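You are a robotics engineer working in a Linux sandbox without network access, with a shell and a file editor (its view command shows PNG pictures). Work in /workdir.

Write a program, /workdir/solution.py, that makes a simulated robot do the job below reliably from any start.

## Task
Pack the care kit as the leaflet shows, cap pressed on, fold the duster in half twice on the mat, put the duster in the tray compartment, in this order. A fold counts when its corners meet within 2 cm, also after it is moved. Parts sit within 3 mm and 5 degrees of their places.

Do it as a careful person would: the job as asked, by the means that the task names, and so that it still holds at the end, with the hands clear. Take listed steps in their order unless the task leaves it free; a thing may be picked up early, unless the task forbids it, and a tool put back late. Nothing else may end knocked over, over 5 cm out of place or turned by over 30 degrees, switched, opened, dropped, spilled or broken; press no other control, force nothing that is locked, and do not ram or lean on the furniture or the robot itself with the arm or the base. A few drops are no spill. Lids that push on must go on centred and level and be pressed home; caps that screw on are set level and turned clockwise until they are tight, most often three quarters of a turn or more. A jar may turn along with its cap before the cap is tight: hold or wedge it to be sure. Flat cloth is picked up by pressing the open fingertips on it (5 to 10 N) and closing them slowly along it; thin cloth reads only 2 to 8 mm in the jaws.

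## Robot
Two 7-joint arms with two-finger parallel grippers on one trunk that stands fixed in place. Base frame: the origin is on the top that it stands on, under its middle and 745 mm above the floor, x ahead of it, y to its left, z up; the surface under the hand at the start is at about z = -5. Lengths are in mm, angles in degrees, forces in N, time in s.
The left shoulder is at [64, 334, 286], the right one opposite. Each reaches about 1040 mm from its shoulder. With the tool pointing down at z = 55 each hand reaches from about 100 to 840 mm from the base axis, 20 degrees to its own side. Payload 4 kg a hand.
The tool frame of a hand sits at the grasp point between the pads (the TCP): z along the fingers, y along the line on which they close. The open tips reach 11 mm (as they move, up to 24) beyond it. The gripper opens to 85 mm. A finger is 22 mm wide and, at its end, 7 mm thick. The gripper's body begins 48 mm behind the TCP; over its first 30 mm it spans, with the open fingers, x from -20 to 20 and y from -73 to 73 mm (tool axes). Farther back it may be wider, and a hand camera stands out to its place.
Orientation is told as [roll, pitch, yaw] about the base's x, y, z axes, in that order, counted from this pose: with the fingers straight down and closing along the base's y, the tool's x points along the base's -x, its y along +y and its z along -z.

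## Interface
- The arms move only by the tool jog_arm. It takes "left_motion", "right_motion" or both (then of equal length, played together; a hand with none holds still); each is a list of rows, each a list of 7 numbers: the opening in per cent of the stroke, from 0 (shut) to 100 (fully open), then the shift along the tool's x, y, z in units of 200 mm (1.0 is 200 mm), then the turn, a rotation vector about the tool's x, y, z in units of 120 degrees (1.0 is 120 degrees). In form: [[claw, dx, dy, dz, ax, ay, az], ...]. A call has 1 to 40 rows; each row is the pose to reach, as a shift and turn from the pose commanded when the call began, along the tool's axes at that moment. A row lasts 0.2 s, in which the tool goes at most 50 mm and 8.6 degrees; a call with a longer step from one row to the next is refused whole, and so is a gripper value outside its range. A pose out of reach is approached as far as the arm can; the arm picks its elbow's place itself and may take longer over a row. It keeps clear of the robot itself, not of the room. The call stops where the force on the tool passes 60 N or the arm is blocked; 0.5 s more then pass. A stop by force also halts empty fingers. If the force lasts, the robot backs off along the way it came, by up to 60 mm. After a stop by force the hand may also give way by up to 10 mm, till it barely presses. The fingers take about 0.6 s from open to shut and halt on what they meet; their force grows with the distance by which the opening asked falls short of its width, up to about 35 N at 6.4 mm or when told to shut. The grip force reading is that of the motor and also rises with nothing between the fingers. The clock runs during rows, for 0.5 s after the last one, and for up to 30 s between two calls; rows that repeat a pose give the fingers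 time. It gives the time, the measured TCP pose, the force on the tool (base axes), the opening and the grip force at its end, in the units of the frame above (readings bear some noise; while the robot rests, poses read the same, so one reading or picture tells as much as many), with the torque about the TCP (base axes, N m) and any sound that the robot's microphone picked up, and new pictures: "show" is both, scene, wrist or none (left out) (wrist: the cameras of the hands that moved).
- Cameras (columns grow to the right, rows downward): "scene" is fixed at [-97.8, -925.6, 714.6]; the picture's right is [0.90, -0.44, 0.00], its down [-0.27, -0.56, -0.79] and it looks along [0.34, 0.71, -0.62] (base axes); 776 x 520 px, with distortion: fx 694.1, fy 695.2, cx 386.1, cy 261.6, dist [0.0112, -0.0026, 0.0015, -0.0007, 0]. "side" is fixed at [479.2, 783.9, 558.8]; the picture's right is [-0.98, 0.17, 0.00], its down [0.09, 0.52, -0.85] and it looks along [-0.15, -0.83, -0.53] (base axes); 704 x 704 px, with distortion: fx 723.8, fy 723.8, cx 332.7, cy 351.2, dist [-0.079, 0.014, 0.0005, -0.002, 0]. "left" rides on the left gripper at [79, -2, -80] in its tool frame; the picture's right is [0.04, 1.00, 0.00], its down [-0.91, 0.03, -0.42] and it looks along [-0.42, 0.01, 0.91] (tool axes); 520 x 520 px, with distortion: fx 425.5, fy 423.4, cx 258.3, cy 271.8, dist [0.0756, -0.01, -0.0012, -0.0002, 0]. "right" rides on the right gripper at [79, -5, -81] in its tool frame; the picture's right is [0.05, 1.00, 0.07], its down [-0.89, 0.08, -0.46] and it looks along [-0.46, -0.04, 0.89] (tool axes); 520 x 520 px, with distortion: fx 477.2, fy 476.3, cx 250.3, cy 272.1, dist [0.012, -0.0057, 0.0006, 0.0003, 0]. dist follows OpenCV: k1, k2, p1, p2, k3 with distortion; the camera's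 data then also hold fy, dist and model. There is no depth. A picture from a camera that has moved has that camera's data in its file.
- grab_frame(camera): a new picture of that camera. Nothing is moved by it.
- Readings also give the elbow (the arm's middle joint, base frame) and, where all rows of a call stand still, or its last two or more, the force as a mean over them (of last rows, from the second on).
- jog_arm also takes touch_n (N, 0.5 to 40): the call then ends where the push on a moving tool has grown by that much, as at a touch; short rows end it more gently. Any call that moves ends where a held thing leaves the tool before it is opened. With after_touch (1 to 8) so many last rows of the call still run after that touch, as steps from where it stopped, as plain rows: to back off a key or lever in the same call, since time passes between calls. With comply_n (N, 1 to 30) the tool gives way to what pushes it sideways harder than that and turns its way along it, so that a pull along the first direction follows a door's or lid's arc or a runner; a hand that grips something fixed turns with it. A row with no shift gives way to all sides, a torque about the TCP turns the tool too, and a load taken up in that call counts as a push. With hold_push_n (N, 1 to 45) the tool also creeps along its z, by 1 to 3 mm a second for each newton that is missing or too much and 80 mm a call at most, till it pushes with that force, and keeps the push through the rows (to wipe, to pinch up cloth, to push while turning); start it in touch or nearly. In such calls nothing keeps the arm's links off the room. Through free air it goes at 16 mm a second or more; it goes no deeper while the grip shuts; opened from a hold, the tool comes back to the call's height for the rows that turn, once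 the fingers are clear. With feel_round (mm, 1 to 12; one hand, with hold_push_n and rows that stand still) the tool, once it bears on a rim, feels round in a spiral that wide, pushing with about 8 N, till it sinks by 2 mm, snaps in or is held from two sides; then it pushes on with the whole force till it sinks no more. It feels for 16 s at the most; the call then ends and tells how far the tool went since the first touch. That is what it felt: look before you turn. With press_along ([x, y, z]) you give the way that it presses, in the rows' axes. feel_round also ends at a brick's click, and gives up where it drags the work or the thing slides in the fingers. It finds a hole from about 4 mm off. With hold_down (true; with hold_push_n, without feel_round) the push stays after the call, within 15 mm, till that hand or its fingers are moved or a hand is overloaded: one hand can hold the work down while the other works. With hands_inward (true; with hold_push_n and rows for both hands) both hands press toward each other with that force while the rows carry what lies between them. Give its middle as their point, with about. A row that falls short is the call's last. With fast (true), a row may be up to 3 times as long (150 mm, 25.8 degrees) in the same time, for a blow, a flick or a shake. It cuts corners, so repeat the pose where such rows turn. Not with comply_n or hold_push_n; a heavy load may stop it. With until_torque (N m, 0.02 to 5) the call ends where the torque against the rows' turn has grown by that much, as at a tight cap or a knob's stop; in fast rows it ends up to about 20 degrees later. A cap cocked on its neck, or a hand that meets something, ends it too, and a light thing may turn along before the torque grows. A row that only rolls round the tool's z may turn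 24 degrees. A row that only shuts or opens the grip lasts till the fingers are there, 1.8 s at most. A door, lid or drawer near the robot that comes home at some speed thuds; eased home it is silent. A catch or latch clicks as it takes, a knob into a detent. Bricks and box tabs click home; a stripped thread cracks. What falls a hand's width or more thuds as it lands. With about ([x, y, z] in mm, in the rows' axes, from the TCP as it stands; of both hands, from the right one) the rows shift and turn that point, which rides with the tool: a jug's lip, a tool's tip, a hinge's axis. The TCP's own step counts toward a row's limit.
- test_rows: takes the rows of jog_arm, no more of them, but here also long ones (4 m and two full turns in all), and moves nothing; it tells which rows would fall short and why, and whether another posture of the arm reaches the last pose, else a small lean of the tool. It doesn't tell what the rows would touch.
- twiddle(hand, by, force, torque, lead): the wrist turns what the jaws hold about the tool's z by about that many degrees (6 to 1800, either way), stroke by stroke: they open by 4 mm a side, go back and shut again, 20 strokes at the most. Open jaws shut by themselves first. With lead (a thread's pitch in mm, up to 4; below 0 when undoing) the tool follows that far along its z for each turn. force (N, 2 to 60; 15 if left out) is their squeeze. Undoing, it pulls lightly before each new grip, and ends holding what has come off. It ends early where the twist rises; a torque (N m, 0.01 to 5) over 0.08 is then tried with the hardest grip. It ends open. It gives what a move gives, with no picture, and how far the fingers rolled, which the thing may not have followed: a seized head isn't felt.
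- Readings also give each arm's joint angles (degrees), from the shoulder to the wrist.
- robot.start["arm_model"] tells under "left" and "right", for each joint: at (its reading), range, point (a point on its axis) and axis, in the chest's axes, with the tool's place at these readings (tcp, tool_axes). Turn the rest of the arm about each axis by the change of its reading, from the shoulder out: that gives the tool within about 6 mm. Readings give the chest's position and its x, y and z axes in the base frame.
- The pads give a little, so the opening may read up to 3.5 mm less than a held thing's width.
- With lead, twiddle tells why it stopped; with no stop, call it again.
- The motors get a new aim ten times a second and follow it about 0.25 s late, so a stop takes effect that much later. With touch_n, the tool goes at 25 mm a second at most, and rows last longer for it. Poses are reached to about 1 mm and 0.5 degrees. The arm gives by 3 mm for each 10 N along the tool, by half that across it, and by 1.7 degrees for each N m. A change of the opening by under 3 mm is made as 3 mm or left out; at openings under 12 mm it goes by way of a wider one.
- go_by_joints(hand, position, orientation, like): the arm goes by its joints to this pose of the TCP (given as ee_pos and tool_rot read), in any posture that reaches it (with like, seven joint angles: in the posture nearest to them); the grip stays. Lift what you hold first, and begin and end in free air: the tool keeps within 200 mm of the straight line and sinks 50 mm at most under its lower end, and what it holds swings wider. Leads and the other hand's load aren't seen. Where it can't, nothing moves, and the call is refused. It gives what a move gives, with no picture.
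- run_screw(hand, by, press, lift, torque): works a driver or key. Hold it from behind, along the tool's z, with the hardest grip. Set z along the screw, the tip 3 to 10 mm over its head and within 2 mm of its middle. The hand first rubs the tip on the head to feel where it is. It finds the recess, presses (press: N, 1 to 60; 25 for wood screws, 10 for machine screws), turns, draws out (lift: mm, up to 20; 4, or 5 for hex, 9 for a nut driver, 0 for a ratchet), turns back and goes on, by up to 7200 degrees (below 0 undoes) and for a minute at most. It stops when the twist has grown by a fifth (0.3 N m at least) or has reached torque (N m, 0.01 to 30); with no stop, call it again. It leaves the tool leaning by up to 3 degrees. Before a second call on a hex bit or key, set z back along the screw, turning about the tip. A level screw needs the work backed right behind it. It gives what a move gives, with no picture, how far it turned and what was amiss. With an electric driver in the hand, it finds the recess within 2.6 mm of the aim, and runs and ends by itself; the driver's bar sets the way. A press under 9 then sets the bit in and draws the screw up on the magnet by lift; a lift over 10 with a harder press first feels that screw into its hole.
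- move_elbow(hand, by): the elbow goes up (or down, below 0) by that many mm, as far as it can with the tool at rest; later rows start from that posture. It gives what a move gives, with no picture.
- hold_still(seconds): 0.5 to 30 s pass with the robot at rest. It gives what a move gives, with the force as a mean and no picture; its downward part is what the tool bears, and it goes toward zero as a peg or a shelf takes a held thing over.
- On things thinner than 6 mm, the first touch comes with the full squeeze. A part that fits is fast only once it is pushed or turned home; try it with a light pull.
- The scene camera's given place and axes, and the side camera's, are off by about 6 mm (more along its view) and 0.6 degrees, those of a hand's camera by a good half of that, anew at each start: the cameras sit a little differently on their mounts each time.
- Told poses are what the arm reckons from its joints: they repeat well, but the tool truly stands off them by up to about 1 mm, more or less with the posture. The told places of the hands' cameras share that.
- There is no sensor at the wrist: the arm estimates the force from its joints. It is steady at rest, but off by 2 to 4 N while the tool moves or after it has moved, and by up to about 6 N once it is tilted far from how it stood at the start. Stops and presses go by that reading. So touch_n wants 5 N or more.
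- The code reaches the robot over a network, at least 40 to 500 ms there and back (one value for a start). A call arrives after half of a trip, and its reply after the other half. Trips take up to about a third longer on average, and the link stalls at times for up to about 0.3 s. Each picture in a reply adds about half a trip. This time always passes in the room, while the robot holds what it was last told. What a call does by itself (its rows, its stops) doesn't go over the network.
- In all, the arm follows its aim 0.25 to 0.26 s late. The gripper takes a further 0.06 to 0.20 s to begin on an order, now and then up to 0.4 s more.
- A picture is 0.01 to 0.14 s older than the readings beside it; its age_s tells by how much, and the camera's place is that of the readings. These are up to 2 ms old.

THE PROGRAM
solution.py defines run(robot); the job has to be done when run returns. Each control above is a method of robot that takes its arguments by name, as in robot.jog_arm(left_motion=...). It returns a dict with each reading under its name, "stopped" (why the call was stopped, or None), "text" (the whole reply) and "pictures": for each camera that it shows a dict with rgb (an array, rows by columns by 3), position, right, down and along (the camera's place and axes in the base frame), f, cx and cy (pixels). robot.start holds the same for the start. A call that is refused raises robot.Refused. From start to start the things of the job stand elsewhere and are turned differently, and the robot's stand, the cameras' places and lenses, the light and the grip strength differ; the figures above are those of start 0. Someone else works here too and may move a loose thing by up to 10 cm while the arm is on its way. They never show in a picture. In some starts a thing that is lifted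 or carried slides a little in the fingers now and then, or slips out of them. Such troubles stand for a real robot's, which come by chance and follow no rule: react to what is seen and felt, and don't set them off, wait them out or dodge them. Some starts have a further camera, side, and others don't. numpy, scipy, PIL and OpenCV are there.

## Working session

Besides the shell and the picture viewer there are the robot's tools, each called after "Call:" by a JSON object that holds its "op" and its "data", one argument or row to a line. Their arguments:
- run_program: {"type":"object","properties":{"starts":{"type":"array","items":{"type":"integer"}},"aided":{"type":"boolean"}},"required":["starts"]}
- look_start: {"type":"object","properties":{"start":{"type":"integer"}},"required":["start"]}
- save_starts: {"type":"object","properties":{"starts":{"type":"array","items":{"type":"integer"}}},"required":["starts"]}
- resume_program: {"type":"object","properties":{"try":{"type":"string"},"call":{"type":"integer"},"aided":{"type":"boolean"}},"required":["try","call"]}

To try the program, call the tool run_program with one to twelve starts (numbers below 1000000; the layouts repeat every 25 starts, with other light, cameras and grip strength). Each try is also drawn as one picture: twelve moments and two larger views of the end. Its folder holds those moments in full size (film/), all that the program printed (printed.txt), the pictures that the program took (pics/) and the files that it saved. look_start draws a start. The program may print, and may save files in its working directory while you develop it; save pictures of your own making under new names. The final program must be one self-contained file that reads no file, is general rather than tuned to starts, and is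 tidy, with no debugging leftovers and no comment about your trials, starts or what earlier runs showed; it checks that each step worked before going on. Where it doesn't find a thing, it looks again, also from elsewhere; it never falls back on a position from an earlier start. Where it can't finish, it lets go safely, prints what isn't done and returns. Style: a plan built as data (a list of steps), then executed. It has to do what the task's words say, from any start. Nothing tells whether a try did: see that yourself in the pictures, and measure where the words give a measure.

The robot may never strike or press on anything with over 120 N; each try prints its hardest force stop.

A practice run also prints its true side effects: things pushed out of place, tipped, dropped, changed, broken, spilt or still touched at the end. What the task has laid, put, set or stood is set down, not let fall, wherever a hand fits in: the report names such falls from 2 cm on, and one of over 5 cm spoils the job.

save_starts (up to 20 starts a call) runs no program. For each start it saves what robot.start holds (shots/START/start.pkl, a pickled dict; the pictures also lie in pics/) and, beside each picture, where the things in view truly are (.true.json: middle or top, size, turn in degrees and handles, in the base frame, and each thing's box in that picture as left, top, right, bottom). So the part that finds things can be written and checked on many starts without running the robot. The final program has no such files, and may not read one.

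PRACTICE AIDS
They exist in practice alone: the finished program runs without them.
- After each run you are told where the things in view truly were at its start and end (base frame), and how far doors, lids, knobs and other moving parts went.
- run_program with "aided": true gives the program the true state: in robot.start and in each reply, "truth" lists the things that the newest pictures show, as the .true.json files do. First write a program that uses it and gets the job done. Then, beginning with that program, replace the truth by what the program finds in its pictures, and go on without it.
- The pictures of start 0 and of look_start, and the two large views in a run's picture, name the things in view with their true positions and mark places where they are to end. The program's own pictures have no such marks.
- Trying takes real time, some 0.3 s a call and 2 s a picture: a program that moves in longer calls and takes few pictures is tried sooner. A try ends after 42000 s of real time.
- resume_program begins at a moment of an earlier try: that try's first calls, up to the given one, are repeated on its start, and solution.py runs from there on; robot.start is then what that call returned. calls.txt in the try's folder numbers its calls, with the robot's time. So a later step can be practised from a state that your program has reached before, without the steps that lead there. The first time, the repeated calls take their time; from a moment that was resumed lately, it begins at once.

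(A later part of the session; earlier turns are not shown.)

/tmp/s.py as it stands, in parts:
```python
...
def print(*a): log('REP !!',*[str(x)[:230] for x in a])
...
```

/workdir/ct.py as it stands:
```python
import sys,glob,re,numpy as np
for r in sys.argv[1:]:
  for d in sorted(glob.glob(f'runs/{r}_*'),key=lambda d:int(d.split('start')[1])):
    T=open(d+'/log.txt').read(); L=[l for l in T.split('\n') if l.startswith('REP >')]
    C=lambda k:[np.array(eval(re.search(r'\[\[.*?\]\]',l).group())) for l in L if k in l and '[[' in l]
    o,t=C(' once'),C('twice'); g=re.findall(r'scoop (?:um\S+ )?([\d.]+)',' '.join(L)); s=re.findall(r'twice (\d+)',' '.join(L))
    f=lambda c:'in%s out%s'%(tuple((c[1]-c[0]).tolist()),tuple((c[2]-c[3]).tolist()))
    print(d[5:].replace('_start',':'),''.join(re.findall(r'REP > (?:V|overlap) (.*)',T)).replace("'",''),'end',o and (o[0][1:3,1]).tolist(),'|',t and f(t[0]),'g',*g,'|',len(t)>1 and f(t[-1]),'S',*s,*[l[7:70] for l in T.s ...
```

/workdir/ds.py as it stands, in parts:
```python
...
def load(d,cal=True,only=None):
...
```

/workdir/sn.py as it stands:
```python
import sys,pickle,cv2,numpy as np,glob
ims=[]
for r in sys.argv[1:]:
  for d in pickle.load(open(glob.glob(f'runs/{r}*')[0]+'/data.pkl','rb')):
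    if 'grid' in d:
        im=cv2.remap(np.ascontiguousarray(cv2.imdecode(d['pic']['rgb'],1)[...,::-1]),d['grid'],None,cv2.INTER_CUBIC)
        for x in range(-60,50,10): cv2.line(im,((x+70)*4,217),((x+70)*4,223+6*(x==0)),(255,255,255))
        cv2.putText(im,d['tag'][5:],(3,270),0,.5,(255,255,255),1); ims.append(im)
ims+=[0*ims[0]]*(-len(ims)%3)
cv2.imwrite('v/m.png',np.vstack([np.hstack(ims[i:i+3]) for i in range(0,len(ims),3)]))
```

```bash
cd /workdir; python3 ct.py 078; cat dev/cx.py; grep -n 'MAT_HALF\|MAT_HEIGHT\|DUSTER_HALF\|FOLDED' src/d_things.py; grep 'REP >' runs/078_start53/log.txt; ls runs/078_start53 runs/078_start53/film
```

```text
078:53 -0.9 11.7 lean 15 end [-266, -268] | in(-2, 14) out(10, 16) g 2.4 2.9 | in(2, 7) out(-18, -20) S 19 35
078:54 -1.9 4.5 lean 25 end [-269, -268] | in(2, -1) out(-3, -1) g 2.0 0.0 0.0 3.6 | in(-1, -32) out(-2, -26) S 7 11 13 34 put the duster in the compartment: the fingers do not hold the 
078:55 4.7 5.1 lean 5 end [-268, -269] | in(1, 4) out(1, 2) g 2.0 12.0 | in(1, 1) out(-4, -12) S 6 17
078:56 -3 -3 lean 25 end [-264, -268] | in(-2, 16) out(3, 22) g 12.9 3.5 | in(-2, 4) out(1, 11) S 24 12
078:57 -1.4 5.9 lean 20 end [-270, -270] | in(3, 6) out(4, 5) g 2.0 6.4 | in(1, 2) out(1, 1) S 8 6
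078:58 4.9 6.2 lean 10 end [-268, -271] | in(1, 6) out(3, 8) g 2.0 4.0 | in(2, 2) out(-5, -12) S 10 20 pack the wax tin: the right arm was stopped: stopped in row 5 (
078:61  end [] | [] g | False S pack the oil bottle: the right arm was stopped: stopped in row 
078:62 -3.0 6.9 lean 25 end [-270, -270] | in(3, 4) out(3, 5) g 2.5 12.3 | in(5, 2) out(5, -1) S 7 7
078:65 -4.0 7.4 lean 25 end [-269, -269] | in(-1, 6) out(-1, 4) g 2.3 6.5 | in(-4, -1) out(-4, -3) S 7 7
078:66 -0.9 7.4 lean 25 end [-268, -270] | in(1, 0) out(-1, 4) g 2.0 2.7 | in(0, -1) out(-32, -26) S 11 47
078:67 -1.6 6.8 lean 15 end [-268, -269] | in(-1, 1) out(0, 4) g 2.1 11.2 | in(0, 0) out(-2, -4) S 8 6
078:69 -3 -3 lean 10 end [-267, -273] | in(0, 12) out(4, 18) g 2.0 3.6 | in(-1, 2) out(2, 5) S 19 10 fold the duster in half: go_by_joints was refused: it found no 

def corners(b,arm=None):
    (arm or b.right).look(); return np.array(TRUTH['duster']['own_corners'])
def spread(C): return round(max(norm(p-q) for p in C for q in C))
def rep(b,name,frame,arm=None):
    C=corners(b,arm); D=frame.into(C)
    log('REP >',name,spread(C) if spread(C)<200 else '',str(np.round(D-(D.mean(0) if spread(C)<200 else 0)).astype(int).tolist()).replace(' ',''),'top',round(TRUTH['duster']['top_z']-b.mat.at[2])); return C
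OV=OB=None; _os=overlap_seen
def overlap_seen(b): G_['OB']=b; G_['OV']=_os(b); return OV
_lo=lay_off
def lay_off(H,line,gap,*a):
    if gap==13: log('REP > overlap',OV,_os(OB),'lean',round(np.degrees(np.arccos(line.axes[2,2]))))
    _lo(H,line,gap,*a)
84:MAT_HALF, MAT_HEIGHT = (175, 190), 3
85:MAT = Flat(rectangle_outline(0, 0, *MAT_HALF, 12))
89:DUSTER_HALF, DUSTER_SHORT_HALF, FOLDED = 139, 135, 138
121:              [rectangle_outline(0, 0, DUSTER_HALF, DUSTER_SHORT_HALF, 9),
REP > uster  [[-140,135],[-140,-135],[137,-135],[138,136]] d [5,20] s0.60 y1.06/0.30
REP >  once  [[0,0],[-1,-266],[6,-268],[1,-3]] d [-1,-6] s0.74 y1.07/-0.25 pinch 6 2.0 2.0
REP > overlap -0.9 11.7 lean 15
REP > twice 19 [[1,-13],[-1,1],[12,0],[2,-16]] d [-1,13] s0.72 y1.07/-0.26 scoop 2.4
REP > twice 35 [[16,23],[18,30],[0,0],[18,20]] d [-5,-24] s0.47 y1.07/0.51 scoop 2.9
runs/078_start53:
calls.txt
data.pkl
film
film.png
log.txt
pics
printed.txt
solution.py
states.pkl

runs/078_start53/film:
00_0s.png
01_29s.png
02_66s.png
03_95s.png
04_128s.png
05_199s.png
06_251s.png
07_352s.png
08_436s.png
09_538s.png
10_747s.png
11_789s.png
```

```bash
cd /workdir; cat src/d_things.py; cat dev/hooks.py dev/y.py
```

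```text
# ---------------------------------------------------------------------------------------------
# The things of the job
# ---------------------------------------------------------------------------------------------

@dataclass(frozen=True, eq=False)
class Part:
    """A part of the kit, with its seat in the tray. Its frame is in the middle of its foot."""
    name: str
    shape: object
    seat: Pose
    depth: float      # how far it goes into its seat
    overlap: float    # how far down from its top the fingers reach
    tone: tuple
    faint: float = 0  # the share of its outline that hardly shows

    @property
    def middle(self):
        return self.shape.height / 2 * Z

    @property
    def skin(self):
        return self.shape.skin

    def block(self, pose):
        x, y = self.shape.half
        return Block(pose, (-x, -y, 0), (x, y, self.shape.height), 0 if self.shape.rough else x)

    def turned(self, pose, rotation_vector):
        """The pose turned about the part's middle, in the part's own axes."""
        return pose @ Pose(self.middle, spin(rotation_vector)) @ upright(-self.middle)

    def propped(self, pose, angle):
        """The pose, either way round, tipped by an angle about one end or the other, but not into the ground."""
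        poses = [start @ Pose(end, spin(turn)) @ upright(-end) for start in (pose, self.turned(pose, 180 * Y))
                 for end in (0 * Z, 2 * self.middle) for turn in ring(angle, 0, 6)]
        return [each for each in poses if each.out(self.middle)[2] > pose.out(self.middle)[2] - 3]

    def rest(self, spot, axes):
        """Its pose with these axes, resting on a level surface with its middle above the spot."""
        pose = Pose(-level(axes @ self.middle), axes)
        return pose + spot + -pose.out(self.skin)[:, 2].min() * Z

    def rests(self, floor, fallen, coarse=False):
        """The poses in which it may stand, or also lie, on a level surface at the origin."""
        if self.shape.rough:
            turns = product([0 * X, 90 * X, 90 * Y] if fallen else [0 * X], range(0, 180, 20 if coarse else 12))
        else:
            turns = [(0 * X, 0)] + [(90 * Y, yaw) for yaw in range(0, 360, 20 if coarse else 6) if fallen]
            turns += [(180 * X, 0)] if fallen and self.shape.height < 2 * self.shape.half[0] else []
        return [self.rest(floor * Z, spin(yaw * Z) @ spin(tip)) for tip, yaw in turns]

    def tone_miss(self, pose, views):
        core = np.vstack([self.middle + share * (self.skin - self.middle) for share in (0.3, 0.7)])
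        return tone_miss(self.tone, pose.out(core), views)


STICK = Round([(6, 0), (7, 1), (7, 58), (6, 60)], [(7, 1), (6.1, 60)])
TIN = Part("wax tin", Round([(24, 0), (25, 1.2), (25, 27), (24, 28)], [(25, 1.2), (24.3, 27.8), (20.2, 28)]),
           upright([-66, 60, -14]), 14, 16, (0.0, 0.2, 0.15))
CORK = Part("cork block", Speckled((22.5, 15), 34), upright([-56, -3, -18], 90), 18, 18, (0.12, 0.15, 0.75))
BOTTLE = Part("oil bottle", Round([(15, 0), (15.4, 1.2), (15.4, 59), (16, 60), (9, 72), (7.8, 72.1), (7.8, 83), (7, 84)],
                                  [(15.6, 1.4), (16, 60), (9, 72), (7.4, 83.7)]),
              upright([-60, -66, -24]), 24, 52, (0.37, -0.55, 0.3), 0.08)
CAP = Part("bottle cap", Round([(11.5, 0), (11.5, 16), (10.5, 17)], [(8.3, 0), (11.5, 0), (10.9, 16.7)]),
           BOTTLE.seat + 72 * Z, 12, 13, (0.0, 0.5, 0.1))
WHITE = Part("white wax stick", STICK, upright([-130, -69, -24]), 24, 28, (0.03, 0.3, 0.15))
WALNUT = Part("walnut wax stick", STICK, upright([-130, -23, -24]), 24, 28, (0.18, -0.9, 0.3))
BEECH = Part("beech wax stick", STICK, upright([-130, 23, -24]), 24, 28, (0.25, -0.05, 0.2))
BRUSH = Part("wax brush", Round([(7, 0), (7.8, 1), (7.8, 54), (8.2, 70), (9.5, 84), (7, 90)],
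                                [(7.8, 1), (8.1, 54.5), (8.4, 70.2), (7.1, 90)]),
             upright([-130, 69, -24]), 24, 55, (0.25, -0.3, 0.2), 0.08)
LOOSE, RACKED = (TIN, CORK, BOTTLE, CAP), (WHITE, WALNUT, BEECH, BRUSH)
EITHER_END_UP = (CORK, WHITE, WALNUT, BEECH)

TRAY_HALF, TRAY_HEIGHT = (168, 100), 30
COMPARTMENT_MIDDLE, COMPARTMENT_HALF, COMPARTMENT_DEPTH = (70, 0), (90, 92), 24
TRAY = Flat(rectangle_outline(0, 0, *TRAY_HALF, 12), rectangle_outline(*COMPARTMENT_MIDDLE, *COMPARTMENT_HALF, 12),
            rectangle_outline(*CORK.seat.at[:2], 15.5, 23, 6),
            *(circle_outline(*part.seat.at[:2], 0, radius, round(8 + radius / 1.5)) for part, radius in
              ((TIN, 25.4), (BOTTLE, 16.5), (WHITE, 7.5), (WALNUT, 7.5), (BEECH, 7.5), (BRUSH, 8.5))))
RACK_HALF, RACK_HEIGHT, RACK_HOLES, RACK_DEPTH = (100, 19), 18, (-75, -25, 25, 75), 14
RACK_TONE = (0.0, -0.3, 0.25)
RACK = Flat(rectangle_outline(0, 0, *RACK_HALF, 5))
MAT_HALF, MAT_HEIGHT = (175, 190), 3
MAT = Flat(rectangle_outline(0, 0, *MAT_HALF, 12))
LEAFLET_HALF, LEAFLET_RISE, LEAFLET_DEPTH = 210, np.array([138, 0, 262]), 200
LEAFLET = Flat(line_outline(-LEAFLET_HALF * Y, LEAFLET_HALF * Y, 7),
               *(line_outline(side * Y, side * Y + LEAFLET_RISE / 25, 2) for side in (-LEAFLET_HALF, LEAFLET_HALF)))
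DUSTER_HALF, DUSTER_SHORT_HALF, FOLDED = 139, 135, 138


def stripe(start, end, spacing=12):
    """Both edges of one of the duster's red lines."""
    aside = 2.15 * np.cross(Z, unit(np.subtract(end, start)))
    return joined(line_outline(start + side * aside, end + side * aside, spacing, margin=5) for side in (-1, 1))


class Face(Flat):
    """The upper face of the duster: its hems and lines, spots between the lines, and a fringe of spots beside it."""

    def __init__(self, name, xs, ys, outlines, fringe):
        super().__init__(*outlines)
        self.name = name
        self.spots = np.vstack([ring(20, 0, 4) + middle for middle in product(xs, ys, [0])])
        self.fringe = np.vstack([line_outline((*a, 0), (*b, 0), 15)[0] for a, b in zip(fringe, fringe[1:])])


def yellowness(points, views):
    """The log of green over blue at each point that shows."""
    colours = np.vstack([sample(view.soft, view.project(points))[view.sees(points)] for view in views]) + 15
    return np.log(colours[:, 1] / colours[:, 2])


def cover(points, views, tone=None):
    """The share of the points that are as yellow as the tone or, without one, as the best of them."""
    yellow = yellowness(points, views)
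    return np.mean(yellow > (tone or np.quantile(yellow, 0.75)) - 0.3) if len(yellow) else 0


DUSTER = Face("open duster", (-105, -35, 35, 105), (-105, -35, 35, 105),
              [rectangle_outline(0, 0, DUSTER_HALF, DUSTER_SHORT_HALF, 9),
               *(stripe((x, -DUSTER_SHORT_HALF, 0), (x, DUSTER_SHORT_HALF, 0)) for x in (-70, 0, 70))],
              [(-161, -161), (-161, 161), (161, 161)])
# Once the duster is folded, its frame is at its near left corner.
STRIP = Face("duster folded once", (35, 100), (-35, -105, -160),
             [line_outline(0 * X, 110 * X, 6), line_outline(0 * Y, -190 * Y, 8), stripe((70, 0, 0), (70, -190, 0)),
              *(stripe((0, y, 0), (110, y, 0)) for y in (-70, -140))],
             [(-22, -170), (-22, 22), (158, 22), (158, -170)])
CROSS_LINE = Flat(stripe(-55 * X, 55 * X, 3))
SQUARE = Face("duster folded twice", (35, 100), (-35, -100),
              [line_outline(0 * X, 100 * X, 6), line_outline(0 * Y, -100 * Y, 6),
               stripe((70, 0, 0), (70, -110, 0)), stripe((0, -70, 0), (110, -70, 0))],
              [(-22, -156), (-22, 22), (156, 22), (156, -156), (-22, -156)])



# ---- dev hooks
import pickle, time
_LOG=open('log.txt','w')
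def log(*a): _LOG.write(' '.join(str(np.round(x,1).tolist()) if isinstance(x,(np.ndarray,float)) else str(x) for x in a)+'\n'); _LOG.flush()
TRUTH={}
_call=Body.call
def _logged(self,control,**k):
    try: r=_call(self,control,**k)
    except Trouble as e: log('REFUSED',e); raise
    Body.n=getattr(Body,'n',0)+1
    extra=[l[:200] for l in r['text'].split('\n') if not l.startswith(('left_','right_','chest','t:','picture')) and 'joints allow' not in l]
    for h in ('left','right'):
        if h+'_motion' in k or k.get('hand')==h:
            log('#%d t%.1f'%(Body.n,r['t']),control[:3],h[0],{a:b for a,b in k.items() if a in('touch_n','hold_push_n','feel_round','comply_n')} or '',r[h+'_ee_pos'],r[h+'_tool_rot'],'F',r[h+'_force'],'gap',r[h+'_finger_gap'],r[h+'_finger_force'],'q',[round(x) for x in r[h+'_joint angles']],extra or '')
    return r
Body.call=_logged
class Spy:
    def __init__(s,r):
        s._r=r
        if 'arm_model' not in r.start: r.start['arm_model']=pickle.loads(bytes.fromhex(AM))
        for t in r.start.get('truth',[]): TRUTH[t['name']]=t
    def __getattr__(s,k): return getattr(s._r,k)
    def grab_frame(s,camera):
        r=s._r.grab_frame(camera=camera); Body.n=getattr(Body,'n',0)+1
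        for t in r.get('truth',[]):
            o=TRUTH.get(t['name']); TRUTH[t['name']]=t
        Spy.last=r
        log('#%d PIC'%Body.n,camera,getattr(Spy,'tag',''))
        return r
I_=lambda a:str(np.round(a).astype(int).tolist()).replace(' ','')
_fc=find_cloth
def find_cloth(b,face,d):
    was=b.cloth; v=_fc(b,face,d); o=[]
    if TRUTH: C=np.array(TRUTH['duster']['own_corners']); o=[spread(C) if spread(C)<150 else '',I_(b.cloth.into(C)[:,:2])]
    log('REP >',face.name[-5:],*o,'d',I_(was.into(b.cloth.at)[:2]),'s%.2f y%.2f/%.2f'%(support(face,b.cloth,v),np.median(yellowness(b.cloth.out(face.spots),v)),np.quantile(yellowness(b.cloth.out(face.fringe),v),.85)),*NOTE); NOTE.clear(); return v
NOTE=[]
_pinch=pinch
def pinch(H,l): n=Body.n; _pinch(H,l); NOTE.extend(['pinch',Body.n-n]+[h.arm.gap for h in H])
_take=Scoop.take
def take(s,h,fr): _take(s,h,fr); h.arm.look(); NOTE.extend(['scoop',h.arm.gap])
Scoop.take=take
```

```bash
cd /workdir; cat pl.py; cat dev/hooks2.py; python3 pl.py 078 '(53,66,58,57)' '(-7,-6,-5,-4,-2)' 320 5; grep -n 'PIC' runs/078_start53/log.txt | tail -9;  grep -n 'PIC' runs/078_start57/log.txt | tail -9
```

```text
# pl.py run starts idx(negative from the end) size cols
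import sys,pickle,cv2,numpy as np
run,starts,idx,size,cols=sys.argv[1],eval(sys.argv[2]),eval(sys.argv[3]),int(sys.argv[4]),int(sys.argv[5])
ims=[]
for s in starts:
    D=pickle.load(open(f'runs/{run}_start{s}/data.pkl','rb'))
    for i in idx:
        im=cv2.imdecode(D[i]['pic']['rgb'],1)[...,::-1]
        im=cv2.resize(np.ascontiguousarray(im),(size,size),interpolation=cv2.INTER_AREA); cv2.putText(im,f'{s}:{i}',(3,14),0,.5,(255,255,255),1); ims.append(im)
ims+=[0*ims[0]]*(-len(ims)%cols)
cv2.imwrite('v/m.png',np.vstack([np.hstack(ims[i:i+cols]) for i in range(0,len(ims),cols)]))

import builtins, traceback, sys
DATA=[]; TN={p:('small wax tin' if p is TIN else p.name) for p in LOOSE+RACKED}
def print(*a): log('REP !!',*[str(x)[:230] for x in a])
def _stack(): return '/'.join(f.name for f in traceback.extract_stack()[:-2] if f.name not in('<module>','run','carry_out','_run','w','_look','<genexpr>','look_at','_co','_judge') and 'solution' in f.filename)
def _look(self):
    Spy.tag=_stack(); p=self.body.robot.grab_frame(camera=self.name)['pictures'][self.name]
    DATA.append(dict(tag=Spy.tag,n=Body.n,pic={**p,'rgb':cv2.imencode('.png',p['rgb'])[1]},truth=Spy.last.get('truth'),hand=self.name,cam=(self.camera_error.at,self.camera_error.axes),
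        reply={k:v for k,v in self.body.reply.items() if k.startswith(('left_','right_'))}))
    return View(self,p)
Arm.look=_look
def terr(part,pose):
    t=TRUTH.get(TN[part])
    return (pose.out(part.middle)-t['centre'],'tilt',round(np.degrees(np.arccos(np.clip(pose.axes[2,2],-1,1)))),t['tilt']) if t else (pose.out(part.middle),'tilt',round(np.degrees(np.arccos(np.clip(pose.axes[2,2],-1,1)))))
def trace(o,name,f):
    g=o[name] if isinstance(o,dict) else getattr(o,name)
    def w(*a,**k):
        t=time.process_time(); r=g(*a,**k); log('TR',name,*f(r,*a,**k),'(%.1fs)'%(time.process_time()-t)); return r
    o.__setitem__(name,w) if isinstance(o,dict) else setattr(o,name,w)
G_=globals()
trace(Bench,'judge',lambda r,b,p,*a,**k:(_stack().split('/')[-2:],p.name,[round(float(x[1]),2) for x in r[:3]],*(terr(p,r[0][0]) if r else ())))
trace(G_,'plan_transfer',lambda r,b,p,*a:(p.name,)+((r.cost,'pitch',round(np.degrees(np.arctan2(r.grip.axes[2,0],-r.grip.axes[2,2])))) if r else (None,)))
trace(G_,'grip_seen',lambda r,p,g,v,*a:(p.name,(g@r.inverse()).at,spin_of((g@r.inverse()).axes),round(support(p.shape,v.tool@r.inverse(),[v]),2)*100,*terr(p,v.tool@r.inverse())))
trace(G_,'proud_by',lambda r,b,p:(p.name,r,TRUTH and TRUTH[TN[p]]['foot_top_z'][0]-TRUTH['wooden tray']['foot_top_z'][1]-p.seat.at[2]))
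def _P(p): return None if p is None else (p.at,p.axes)
def dump_state(b):
    return dict(n=Body.n,**{k:_P(getattr(b,k)) for k in('tray','mat','rack','leaflet')},places={p.name:_P(q) for p,q in b.places.items()},packed=[p.name for p in b.packed],cam=[_P(b.left.camera_error),_P(b.right.camera_error)],searching=b.searching,tcp=b.right.pose.at)
def load_state(b,s):
    N={p.name:p for p in TN}
    for k in('tray','mat','rack','leaflet'): setattr(b,k,s[k] and Pose(*s[k]))
    b.places={N[k]:Pose(*v) for k,v in s['places'].items()}; b.packed=[N[k] for k in s['packed']]; b.searching=s['searching']
    b.left.camera_error,b.right.camera_error=[Pose(*c) for c in s['cam']]
STATES={}
_carry=carry_out
def _co(b,step):
    STATES[step.name]=dump_state(b); log('REP STEP',step.name,'#%d'%Body.n); return _carry(b,step)
carry_out=_co
_run=run
def run(robot):
    try: _run(Spy(robot))
    except Exception: log('REP CRASH',traceback.format_exc()[-900:])
    finally: pickle.dump(DATA,open('data.pkl','wb')); pickle.dump(STATES,open('states.pkl','wb')); log('REP END')
516:#413 PIC right fold_second/take
519:#416 PIC right fold_second/overlap_seen/overlap_seen
521:#418 PIC right fold_second/lay_off/overlap_seen
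530:#425 PIC right check_fold/find_cloth/find_cloth
533:#428 PIC right check_fold/find_cloth/find_cloth
539:#432 PIC right stow/check_unmoved
544:#437 PIC right stow/take
553:#445 PIC right check_stowed/check_fold/find_cloth/find_cloth
556:#448 PIC right check_stowed/check_fold/find_cloth/find_cloth
539:#436 PIC right fold_second/take
542:#439 PIC right fold_second/overlap_seen/overlap_seen
544:#441 PIC right fold_second/lay_off/overlap_seen
553:#448 PIC right check_fold/find_cloth/find_cloth
556:#451 PIC right check_fold/find_cloth/find_cloth
562:#455 PIC right stow/check_unmoved
567:#460 PIC right stow/take
576:#468 PIC right check_stowed/check_fold/find_cloth/find_cloth
579:#471 PIC right check_stowed/check_fold/find_cloth/find_cloth
```

View /workdir/v/m.png

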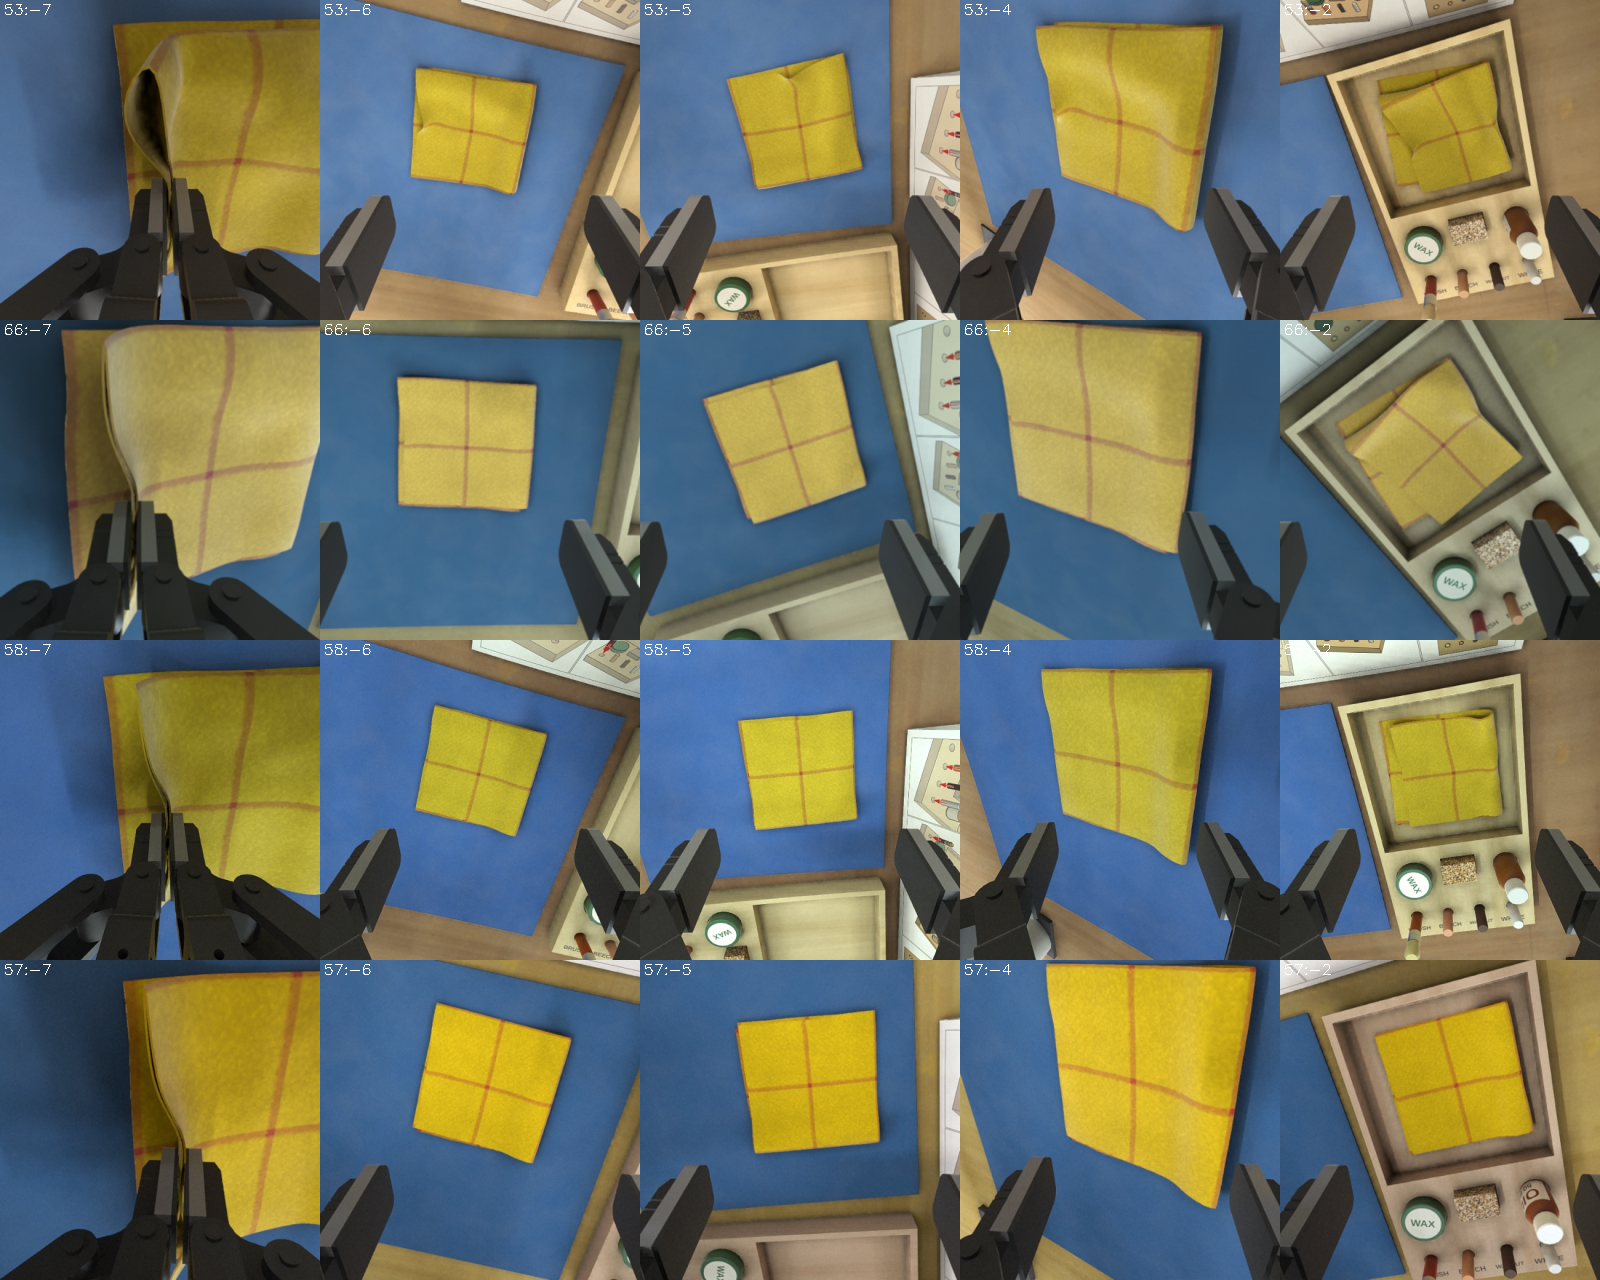

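```bash
cd /workdir; python3 pl.py 078 '(53,66,58,57,55,62,65,69)' '(-3,)' 400 4; python3 - <<'F'
import pickle,numpy as np
for s in (53,66,58,57,55,62,65,69,67,56):
    D=pickle.load(open(f'/workdir/runs/078_start{s}/data.pkl','rb')); S=pickle.load(open(f'/workdir/runs/078_start{s}/states.pkl','rb'))
    at,ax=S['put the duster in the compartment']['tray']; mat=S['put the duster in the compartment']['mat']
    C=[(np.array([t for t in D[i]['truth'] if t['name']=='duster'][0]['own_corners'])-at)@ax for i in (-4,-3,-1)]
    T=[t for t in D[-4]['truth'] if t['name']=='duster'][0]
    print(s,np.round(C[1]-C[0])[:,:2].astype(int).tolist(),np.round((C[2]-C[1])-(C[2]-C[1])[3])[:,:2].astype(int).tolist(),'top',round(T['top_z']-mat[0][2]),'mat',np.round((mat[0]-at)@ax), round(np.degrees(np.arctan2(*(mat[1][:,0]@ax)[1::-1]))))
print(T)
F
```

```text
53 [[0, 4], [2, 3], [-16, -20], [-1, 2]] [[-1, -2], [1, -7], [-13, -14], [0, 0]] top 18 mat [  7. 313. -27.] -3
66 [[2, 5], [2, 1], [-18, -25], [0, 5]] [[0, -2], [-1, 1], [-7, -6], [0, 0]] top 13 mat [  4. 310. -27.] 0
58 [[0, 0], [2, -2], [3, -11], [0, 0]] [[0, 1], [0, -1], [-12, -8], [0, 0]] top 15 mat [  4. 310. -27.] -1
57 [[0, -2], [-1, -6], [-1, -7], [0, -1]] [[1, 3], [-1, 3], [-2, 2], [0, 0]] top 15 mat [ -1. 312. -27.] 1
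55 [[0, 0], [0, -3], [0, -7], [0, 0]] [[1, 1], [1, 2], [-5, -6], [0, 0]] top 13 mat [ 20. 314. -27.] -3
62 [[0, 0], [0, -4], [-1, -10], [0, 0]] [[1, 1], [2, 2], [2, 3], [0, 0]] top 15 mat [ 12. 326. -27.] -1
65 [[0, 0], [-2, -7], [-3, -9], [0, 0]] [[1, 2], [0, 2], [0, 2], [0, 0]] top 15 mat [ -4. 317. -27.] 1
69 [[0, 2], [1, -4], [-2, -8], [0, 0]] [[5, 1], [3, -3], [-1, -5], [0, 0]] top 29 mat [ -0. 300. -27.] -1
67 [[0, -1], [2, -3], [1, -6], [0, 0]] [[-2, -4], [-2, -3], [-3, -2], [0, 0]] top 13 mat [ 26. 327. -27.] -4
56 [[-1, 8], [0, 4], [0, 4], [0, 5]] [[0, -4], [0, -12], [0, -10], [0, 0]] top 17 mat [ -6. 346. -27.] 1
{'name': 'duster', 'centre': [441.0, -101.0, -1.0], 'corners': [[514.0, -30.0, -3.0], [377.0, -24.0, -3.0], [376.0, -169.0, -3.0], [511.0, -169.0, -3.0]], 'top_z': 14.0, 'own_corners': [[379.0, -40.0, -2.0], [377.0, -24.0, -3.0], [381.0, -26.0, -2.0], [378.0, -48.0, -3.0]], 'lies_open': 0.28}
```

View /workdir/v/m.png

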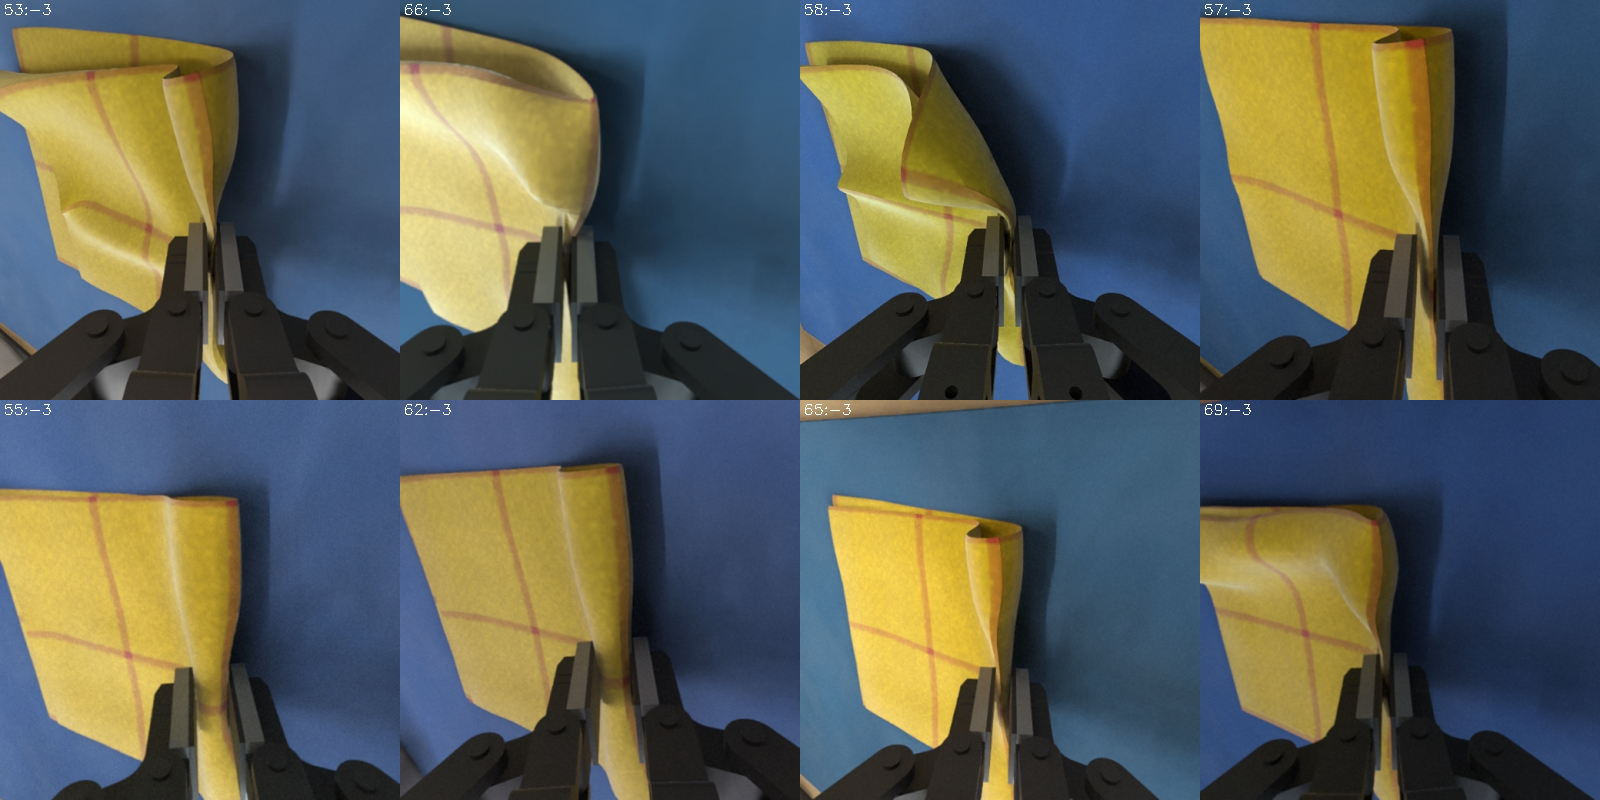

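```bash
cd /workdir; for d in $(ls -d runs/0[4-7]*); do if grep -q '^ST=pickle' $d/solution.py; then echo "$d $(grep -E '^MAT_SCOOP=' $d/solution.py | tail -1 | cut -c11-150) :: $(grep -E 'REP >' $d/log.txt | tail -1 | cut -c7-120)"; fi; done | tail -50; ls runs | cut -d_ -f1 | uniq -c | tail -40 | tr '\n' ' '; python3 -c "import mujoco" ; nproc
```

```text
runs/050_start6  :: final 30 [[-8,1,0],[-5,3,1],[21,-5,1],[-8,1,-1]] top 24
runs/051_start6  :: final 13 [[-5,1,0],[-3,2,0],[8,-2,2],[0,0,-2]] top 19
runs/053_start18  :: gap2.9  [[-66,141,1],[-120,-114,1],[122,-120,1],[60,144,1]] top 46
runs/056_start27  :: off [[-4,336,-25],[2,69,-7],[69,108,-6],[-4,331,-26]] [128,88,78]
runs/057_start27  :: s [[-20,336,-25],[-19,68,-1],[-13,65,-2],[-19,333,-26]] [92,90,60]
runs/059_start27  :: 
runs/060_start35  :: side -6.0 195
runs/061_start35  :: twice 12 [[-1,1],[4,-10],[3,-10],[-2,-3]] d [4,1] s0.64 y0.98/0.25 scoop 70.5 scoop 70.5 scoop 70.5 scoop 32.1 sco
runs/062_start35  :: twice 10 [[-1,0],[4,-8],[4,-8],[-2,-3]] d [4,0] s0.61 y0.98/0.25 scoop 70.5 scoop 70.5 scoop 70.5 scoop 32.1 scoop
runs/063_start35  :: twice 30 [[16,20],[4,1],[-1,-5],[16,14]] d [-1,-10] s0.47 y0.98/0.25 scoop 37.5 scoop 21.6 scoop 15.6 scoop 14.7
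runs/064_start35  :: twice 16 [[-8,10],[3,-2],[2,-3],[-9,3]] d [-2,-4] s0.51 y0.98/0.27 scoop 37.2 scoop 20.7 scoop 20.7 scoop 24.3 sco
runs/067_start12 Scoop(30,((38,10,70),(36,3.8,70),(-8,3.8,70),(-8,7.8,0))) :: twice 27 [[-1,23],[3,-2],[1,-3],[-1,21]] d [4,-3] s0.57 y1.10/0.64 scoop 2.9
runs/068_start12 Scoop(30,((38,10,70),(34,3.8,70),(20,3.8,70),(12,3.8,70),(4,3.8,70),(1,9,60),(-2,14,50),(-2,14,30),(-2,14,15),(-2,14,0))); SIDE=True :: twice 24 [[-6,1],[10,-17],[8,-19],[-6,-4]] d [17,19] s0.47 y1.10/0.19 2.3
runs/069_start12 Scoop(45,((32,12,70),(30,5.7,70),(20,5.7,70),(12,5.7,70),(4,5.7,70),(-2,5.7,70),(-2,5.7,40),(-2,6,25),(-2,7,12),(-2,8,0))); SIDE=True :: twice 26 [[-2,-4],[5,-22],[3,-26],[-2,-4]] d [13,27] s0.58 y1.09/0.27 3.6
runs/071_start19 Scoop(7,((30,12,34),(30,.3,34),(22,.3,26),(16,.3,20),(10,.3,14),(5,1,9),(-2,3,0))); SIDE=True :: twice 53 [[18,-3],[26,-2],[-2,-41],[20,-3]] d [2,25] s0.38 y0.87/0.30 2.0
runs/072_start12 Scoop(7,((30,12,34),(30,.3,34),(22,.3,26),(16,.3,20),(10,.3,14),(5,1,9),(-2,3,0))); SIDE=True :: twice 40 [[0,-2],[28,-2],[3,-33],[-4,-4]] d [22,25] s0.56 y1.10/0.28 2.0
runs/074_start48  :: [[-2,341,-26],[41,107,-3],[30,54,0],[-2,322,-26]]
runs/075_start19  :: twice 40 [[6,-11],[10,-10],[-3,-32],[6,-13]] d [30,40] s0.41 y0.85/0.21 scoop 0.8
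runs/076_start19 Scoop(18, ((38, 9, 70), (36, 2.3, 70), (12, 2.3, 70), (12, 3.3, 0))) :: twice 30 [[1,0],[1,1],[1,-2],[13,25]] d [4,-13] s0.65 y0.88/0.23 scoop 2.8
runs/077_start19 Scoop(24, ((38, 9, 70), (36, 3, 70), (8, 3, 70), (8, 4, 0))) :: twice 13 [[0,-2],[-1,1],[1,-5],[10,-3]] d [1,2] s0.73 y0.87/-0.43
      5 039       6 040       8 041       6 042       6 043       8 044       6 045       5 046       4 047       8 048       6 049       1 050       1 051       8 052       1 053       6 054       6 055       1 056       1 057       4 058       1 059       1 060       1 061       1 062       1 063       1 064      12 065      10 066       1 067       1 068       1 069       5 070       1 071       1 072      12 073       1 074       1 075       1 076       1 077      12 078 2
```

```bash
cd /workdir; for r in 061 062 063 064; do echo == $r; awk '/^def exp/{p=1} /^ST=/{p=0} p' runs/${r}_*/solution.py | cut -c1-260 | tail -9; done; grep -h '^MAT_SCOOP' runs/0[3-7]*/solution.py | sort | uniq -c; python3 sn.py 068 069
```

```text
== 061
    S=Scoop(30,STOPS)
    for k in range(1,len(S.stops)):
        Scoop(30,S.stops[k-1:k+1]).take(hold,crease); snap(bench,crease,'%s g%.1f'%(S.stops[k],hold.arm.gap))
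    carry([hold],[leaning(crease,0,25,22)]); snap(bench,crease,'up')
    carry([hold], way); lay_off([hold], way[-1], hold.arm.gap + 10, 5, 3)
    bench.cloth = end @ upright([0, -FOLDED / 2, 5], 90); find_cloth(bench,SQUARE,330)
STOPS=((38,10,70),(36,3.8,70),(14,3.8,70),(6,3.8,70),(6,6,32),(6,6.8,18),(6,7.8,0))
PLAN=[Step('exp',exp,(),1)]
AM='800495ad060000000000007d94288c046c656674947d94288c026174945d9428474045b33333333333474032bae147ae147b47bfa999999999999a474056333333333333473f9eb851eb851eb84740521eb851eb851f474061123d70a3d70a658c0572616e6765945d94285d942847c065e00000000000474065e00000000000
== 062
    S=Scoop(30,STOPS)
    for k in range(1,len(S.stops)):
        Scoop(30,S.stops[k-1:k+1]).take(hold,crease); snap(bench,crease,'%s g%.1f'%(S.stops[k],hold.arm.gap))
    carry([hold],[leaning(crease,0,25,22)]); snap(bench,crease,'up')
    carry([hold], way); lay_off([hold], way[-1], hold.arm.gap + 10, 5, 3)
    bench.cloth = end @ upright([0, -FOLDED / 2, 5], 90); find_cloth(bench,SQUARE,330)
STOPS=((38,10,70),(36,3.8,70),(14,3.8,70),(6,3.8,70),(6,6,32),(6,6.8,18),(6,7.8,0))
PLAN=[Step('exp',exp,(),1)]
AM='800495ad060000000000007d94288c046c656674947d94288c026174945d9428474045b33333333333474032bae147ae147b47bfa999999999999a474056333333333333473f9eb851eb851eb84740521eb851eb851f474061123d70a3d70a658c0572616e6765945d94285d942847c065e00000000000474065e00000000000
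== 063
    S=Scoop(30,STOPS)
    for k in range(1,len(S.stops)):
        Scoop(30,S.stops[k-1:k+1]).take(hold,crease); snap(bench,crease,'%s g%.1f'%(S.stops[k],hold.arm.gap))
    carry([hold],[leaning(crease,0,25,22)]); snap(bench,crease,'up')
    carry([hold], way); lay_off([hold], way[-1], hold.arm.gap + 10, 5, 3)
    bench.cloth = end @ upright([0, -FOLDED / 2, 5], 90); find_cloth(bench,SQUARE,330)
STOPS=((32,14,37),(32,3.8,37),(19,3.8,22),(11.3,3.8,13),(3,5.5,0))
PLAN=[Step('exp',exp,(),1)]
AM='800495ad060000000000007d94288c046c656674947d94288c026174945d9428474045b33333333333474032bae147ae147b47bfa999999999999a474056333333333333473f9eb851eb851eb84740521eb851eb851f474061123d70a3d70a658c0572616e6765945d94285d942847c065e00000000000474065e00000000000
== 064
    S=MAT_SCOOP
    for k in range(1,len(S.stops)):
        Scoop(*S.stops[k-1:k+1]).take(hold,crease); snap(bench,crease,'%s g%.1f'%(S.stops[k],hold.arm.gap))
    carry([hold],[leaning(crease,0,25,22)]); snap(bench,crease,'up')
    carry([hold], way); lay_off([hold], way[-1], hold.arm.gap + 10, 5, 3)
    bench.cloth = end @ upright([0, -FOLDED / 2, 5], 90); find_cloth(bench,SQUARE,330)
STOPS=((32,14,37),(32,3.8,37),(19,3.8,22),(11.3,3.8,13),(3,5.5,0))
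PLAN=[Step('exp',exp,(),1)]
AM='800495ad060000000000007d94288c046c656674947d94288c026174945d9428474045b33333333333474032bae147ae147b47bfa999999999999a474056333333333333473f9eb851eb851eb84740521eb851eb851f474061123d70a3d70a658c0572616e6765945d94285d942847c065e00000000000474065e00000000000
      1 MAT_SCOOP = Scoop((32, 14, 30, 37), (32, 3.8, 30, 37), (19.5, 3.8, 30, 21), (14, 10, -10, 21), (6, 3.8, 30, 25),
    100 MAT_SCOOP = Scoop(30, ((38, 10, 70), (36, 3.8, 70), (6, 3.8, 70), (6, 7.8, 0)))
      1 MAT_SCOOP=Scoop(18, ((38, 9, 70), (36, 2.3, 70), (12, 2.3, 70), (12, 3.3, 0)))
      1 MAT_SCOOP=Scoop(24, ((38, 9, 70), (36, 3, 70), (8, 3, 70), (8, 4, 0)))
      1 MAT_SCOOP=Scoop(30,((38,10,70),(34,3.8,70),(20,3.8,70),(12,3.8,70),(4,3.8,70),(1,9,60),(-2,14,50),(-2,14,30),(-2,14,15),(-2,14,0))); SIDE=True
      1 MAT_SCOOP=Scoop(30,((38,10,70),(36,3.8,70),(-8,3.8,70),(-8,7.8,0)))
      1 MAT_SCOOP=Scoop(45,((32,12,70),(30,5.7,70),(20,5.7,70),(12,5.7,70),(4,5.7,70),(-2,5.7,70),(-2,5.7,40),(-2,6,25),(-2,7,12),(-2,8,0))); SIDE=True
      2 MAT_SCOOP=Scoop(7,((30,12,34),(30,.3,34),(22,.3,26),(16,.3,20),(10,.3,14),(5,1,9),(-2,3,0))); SIDE=True
```

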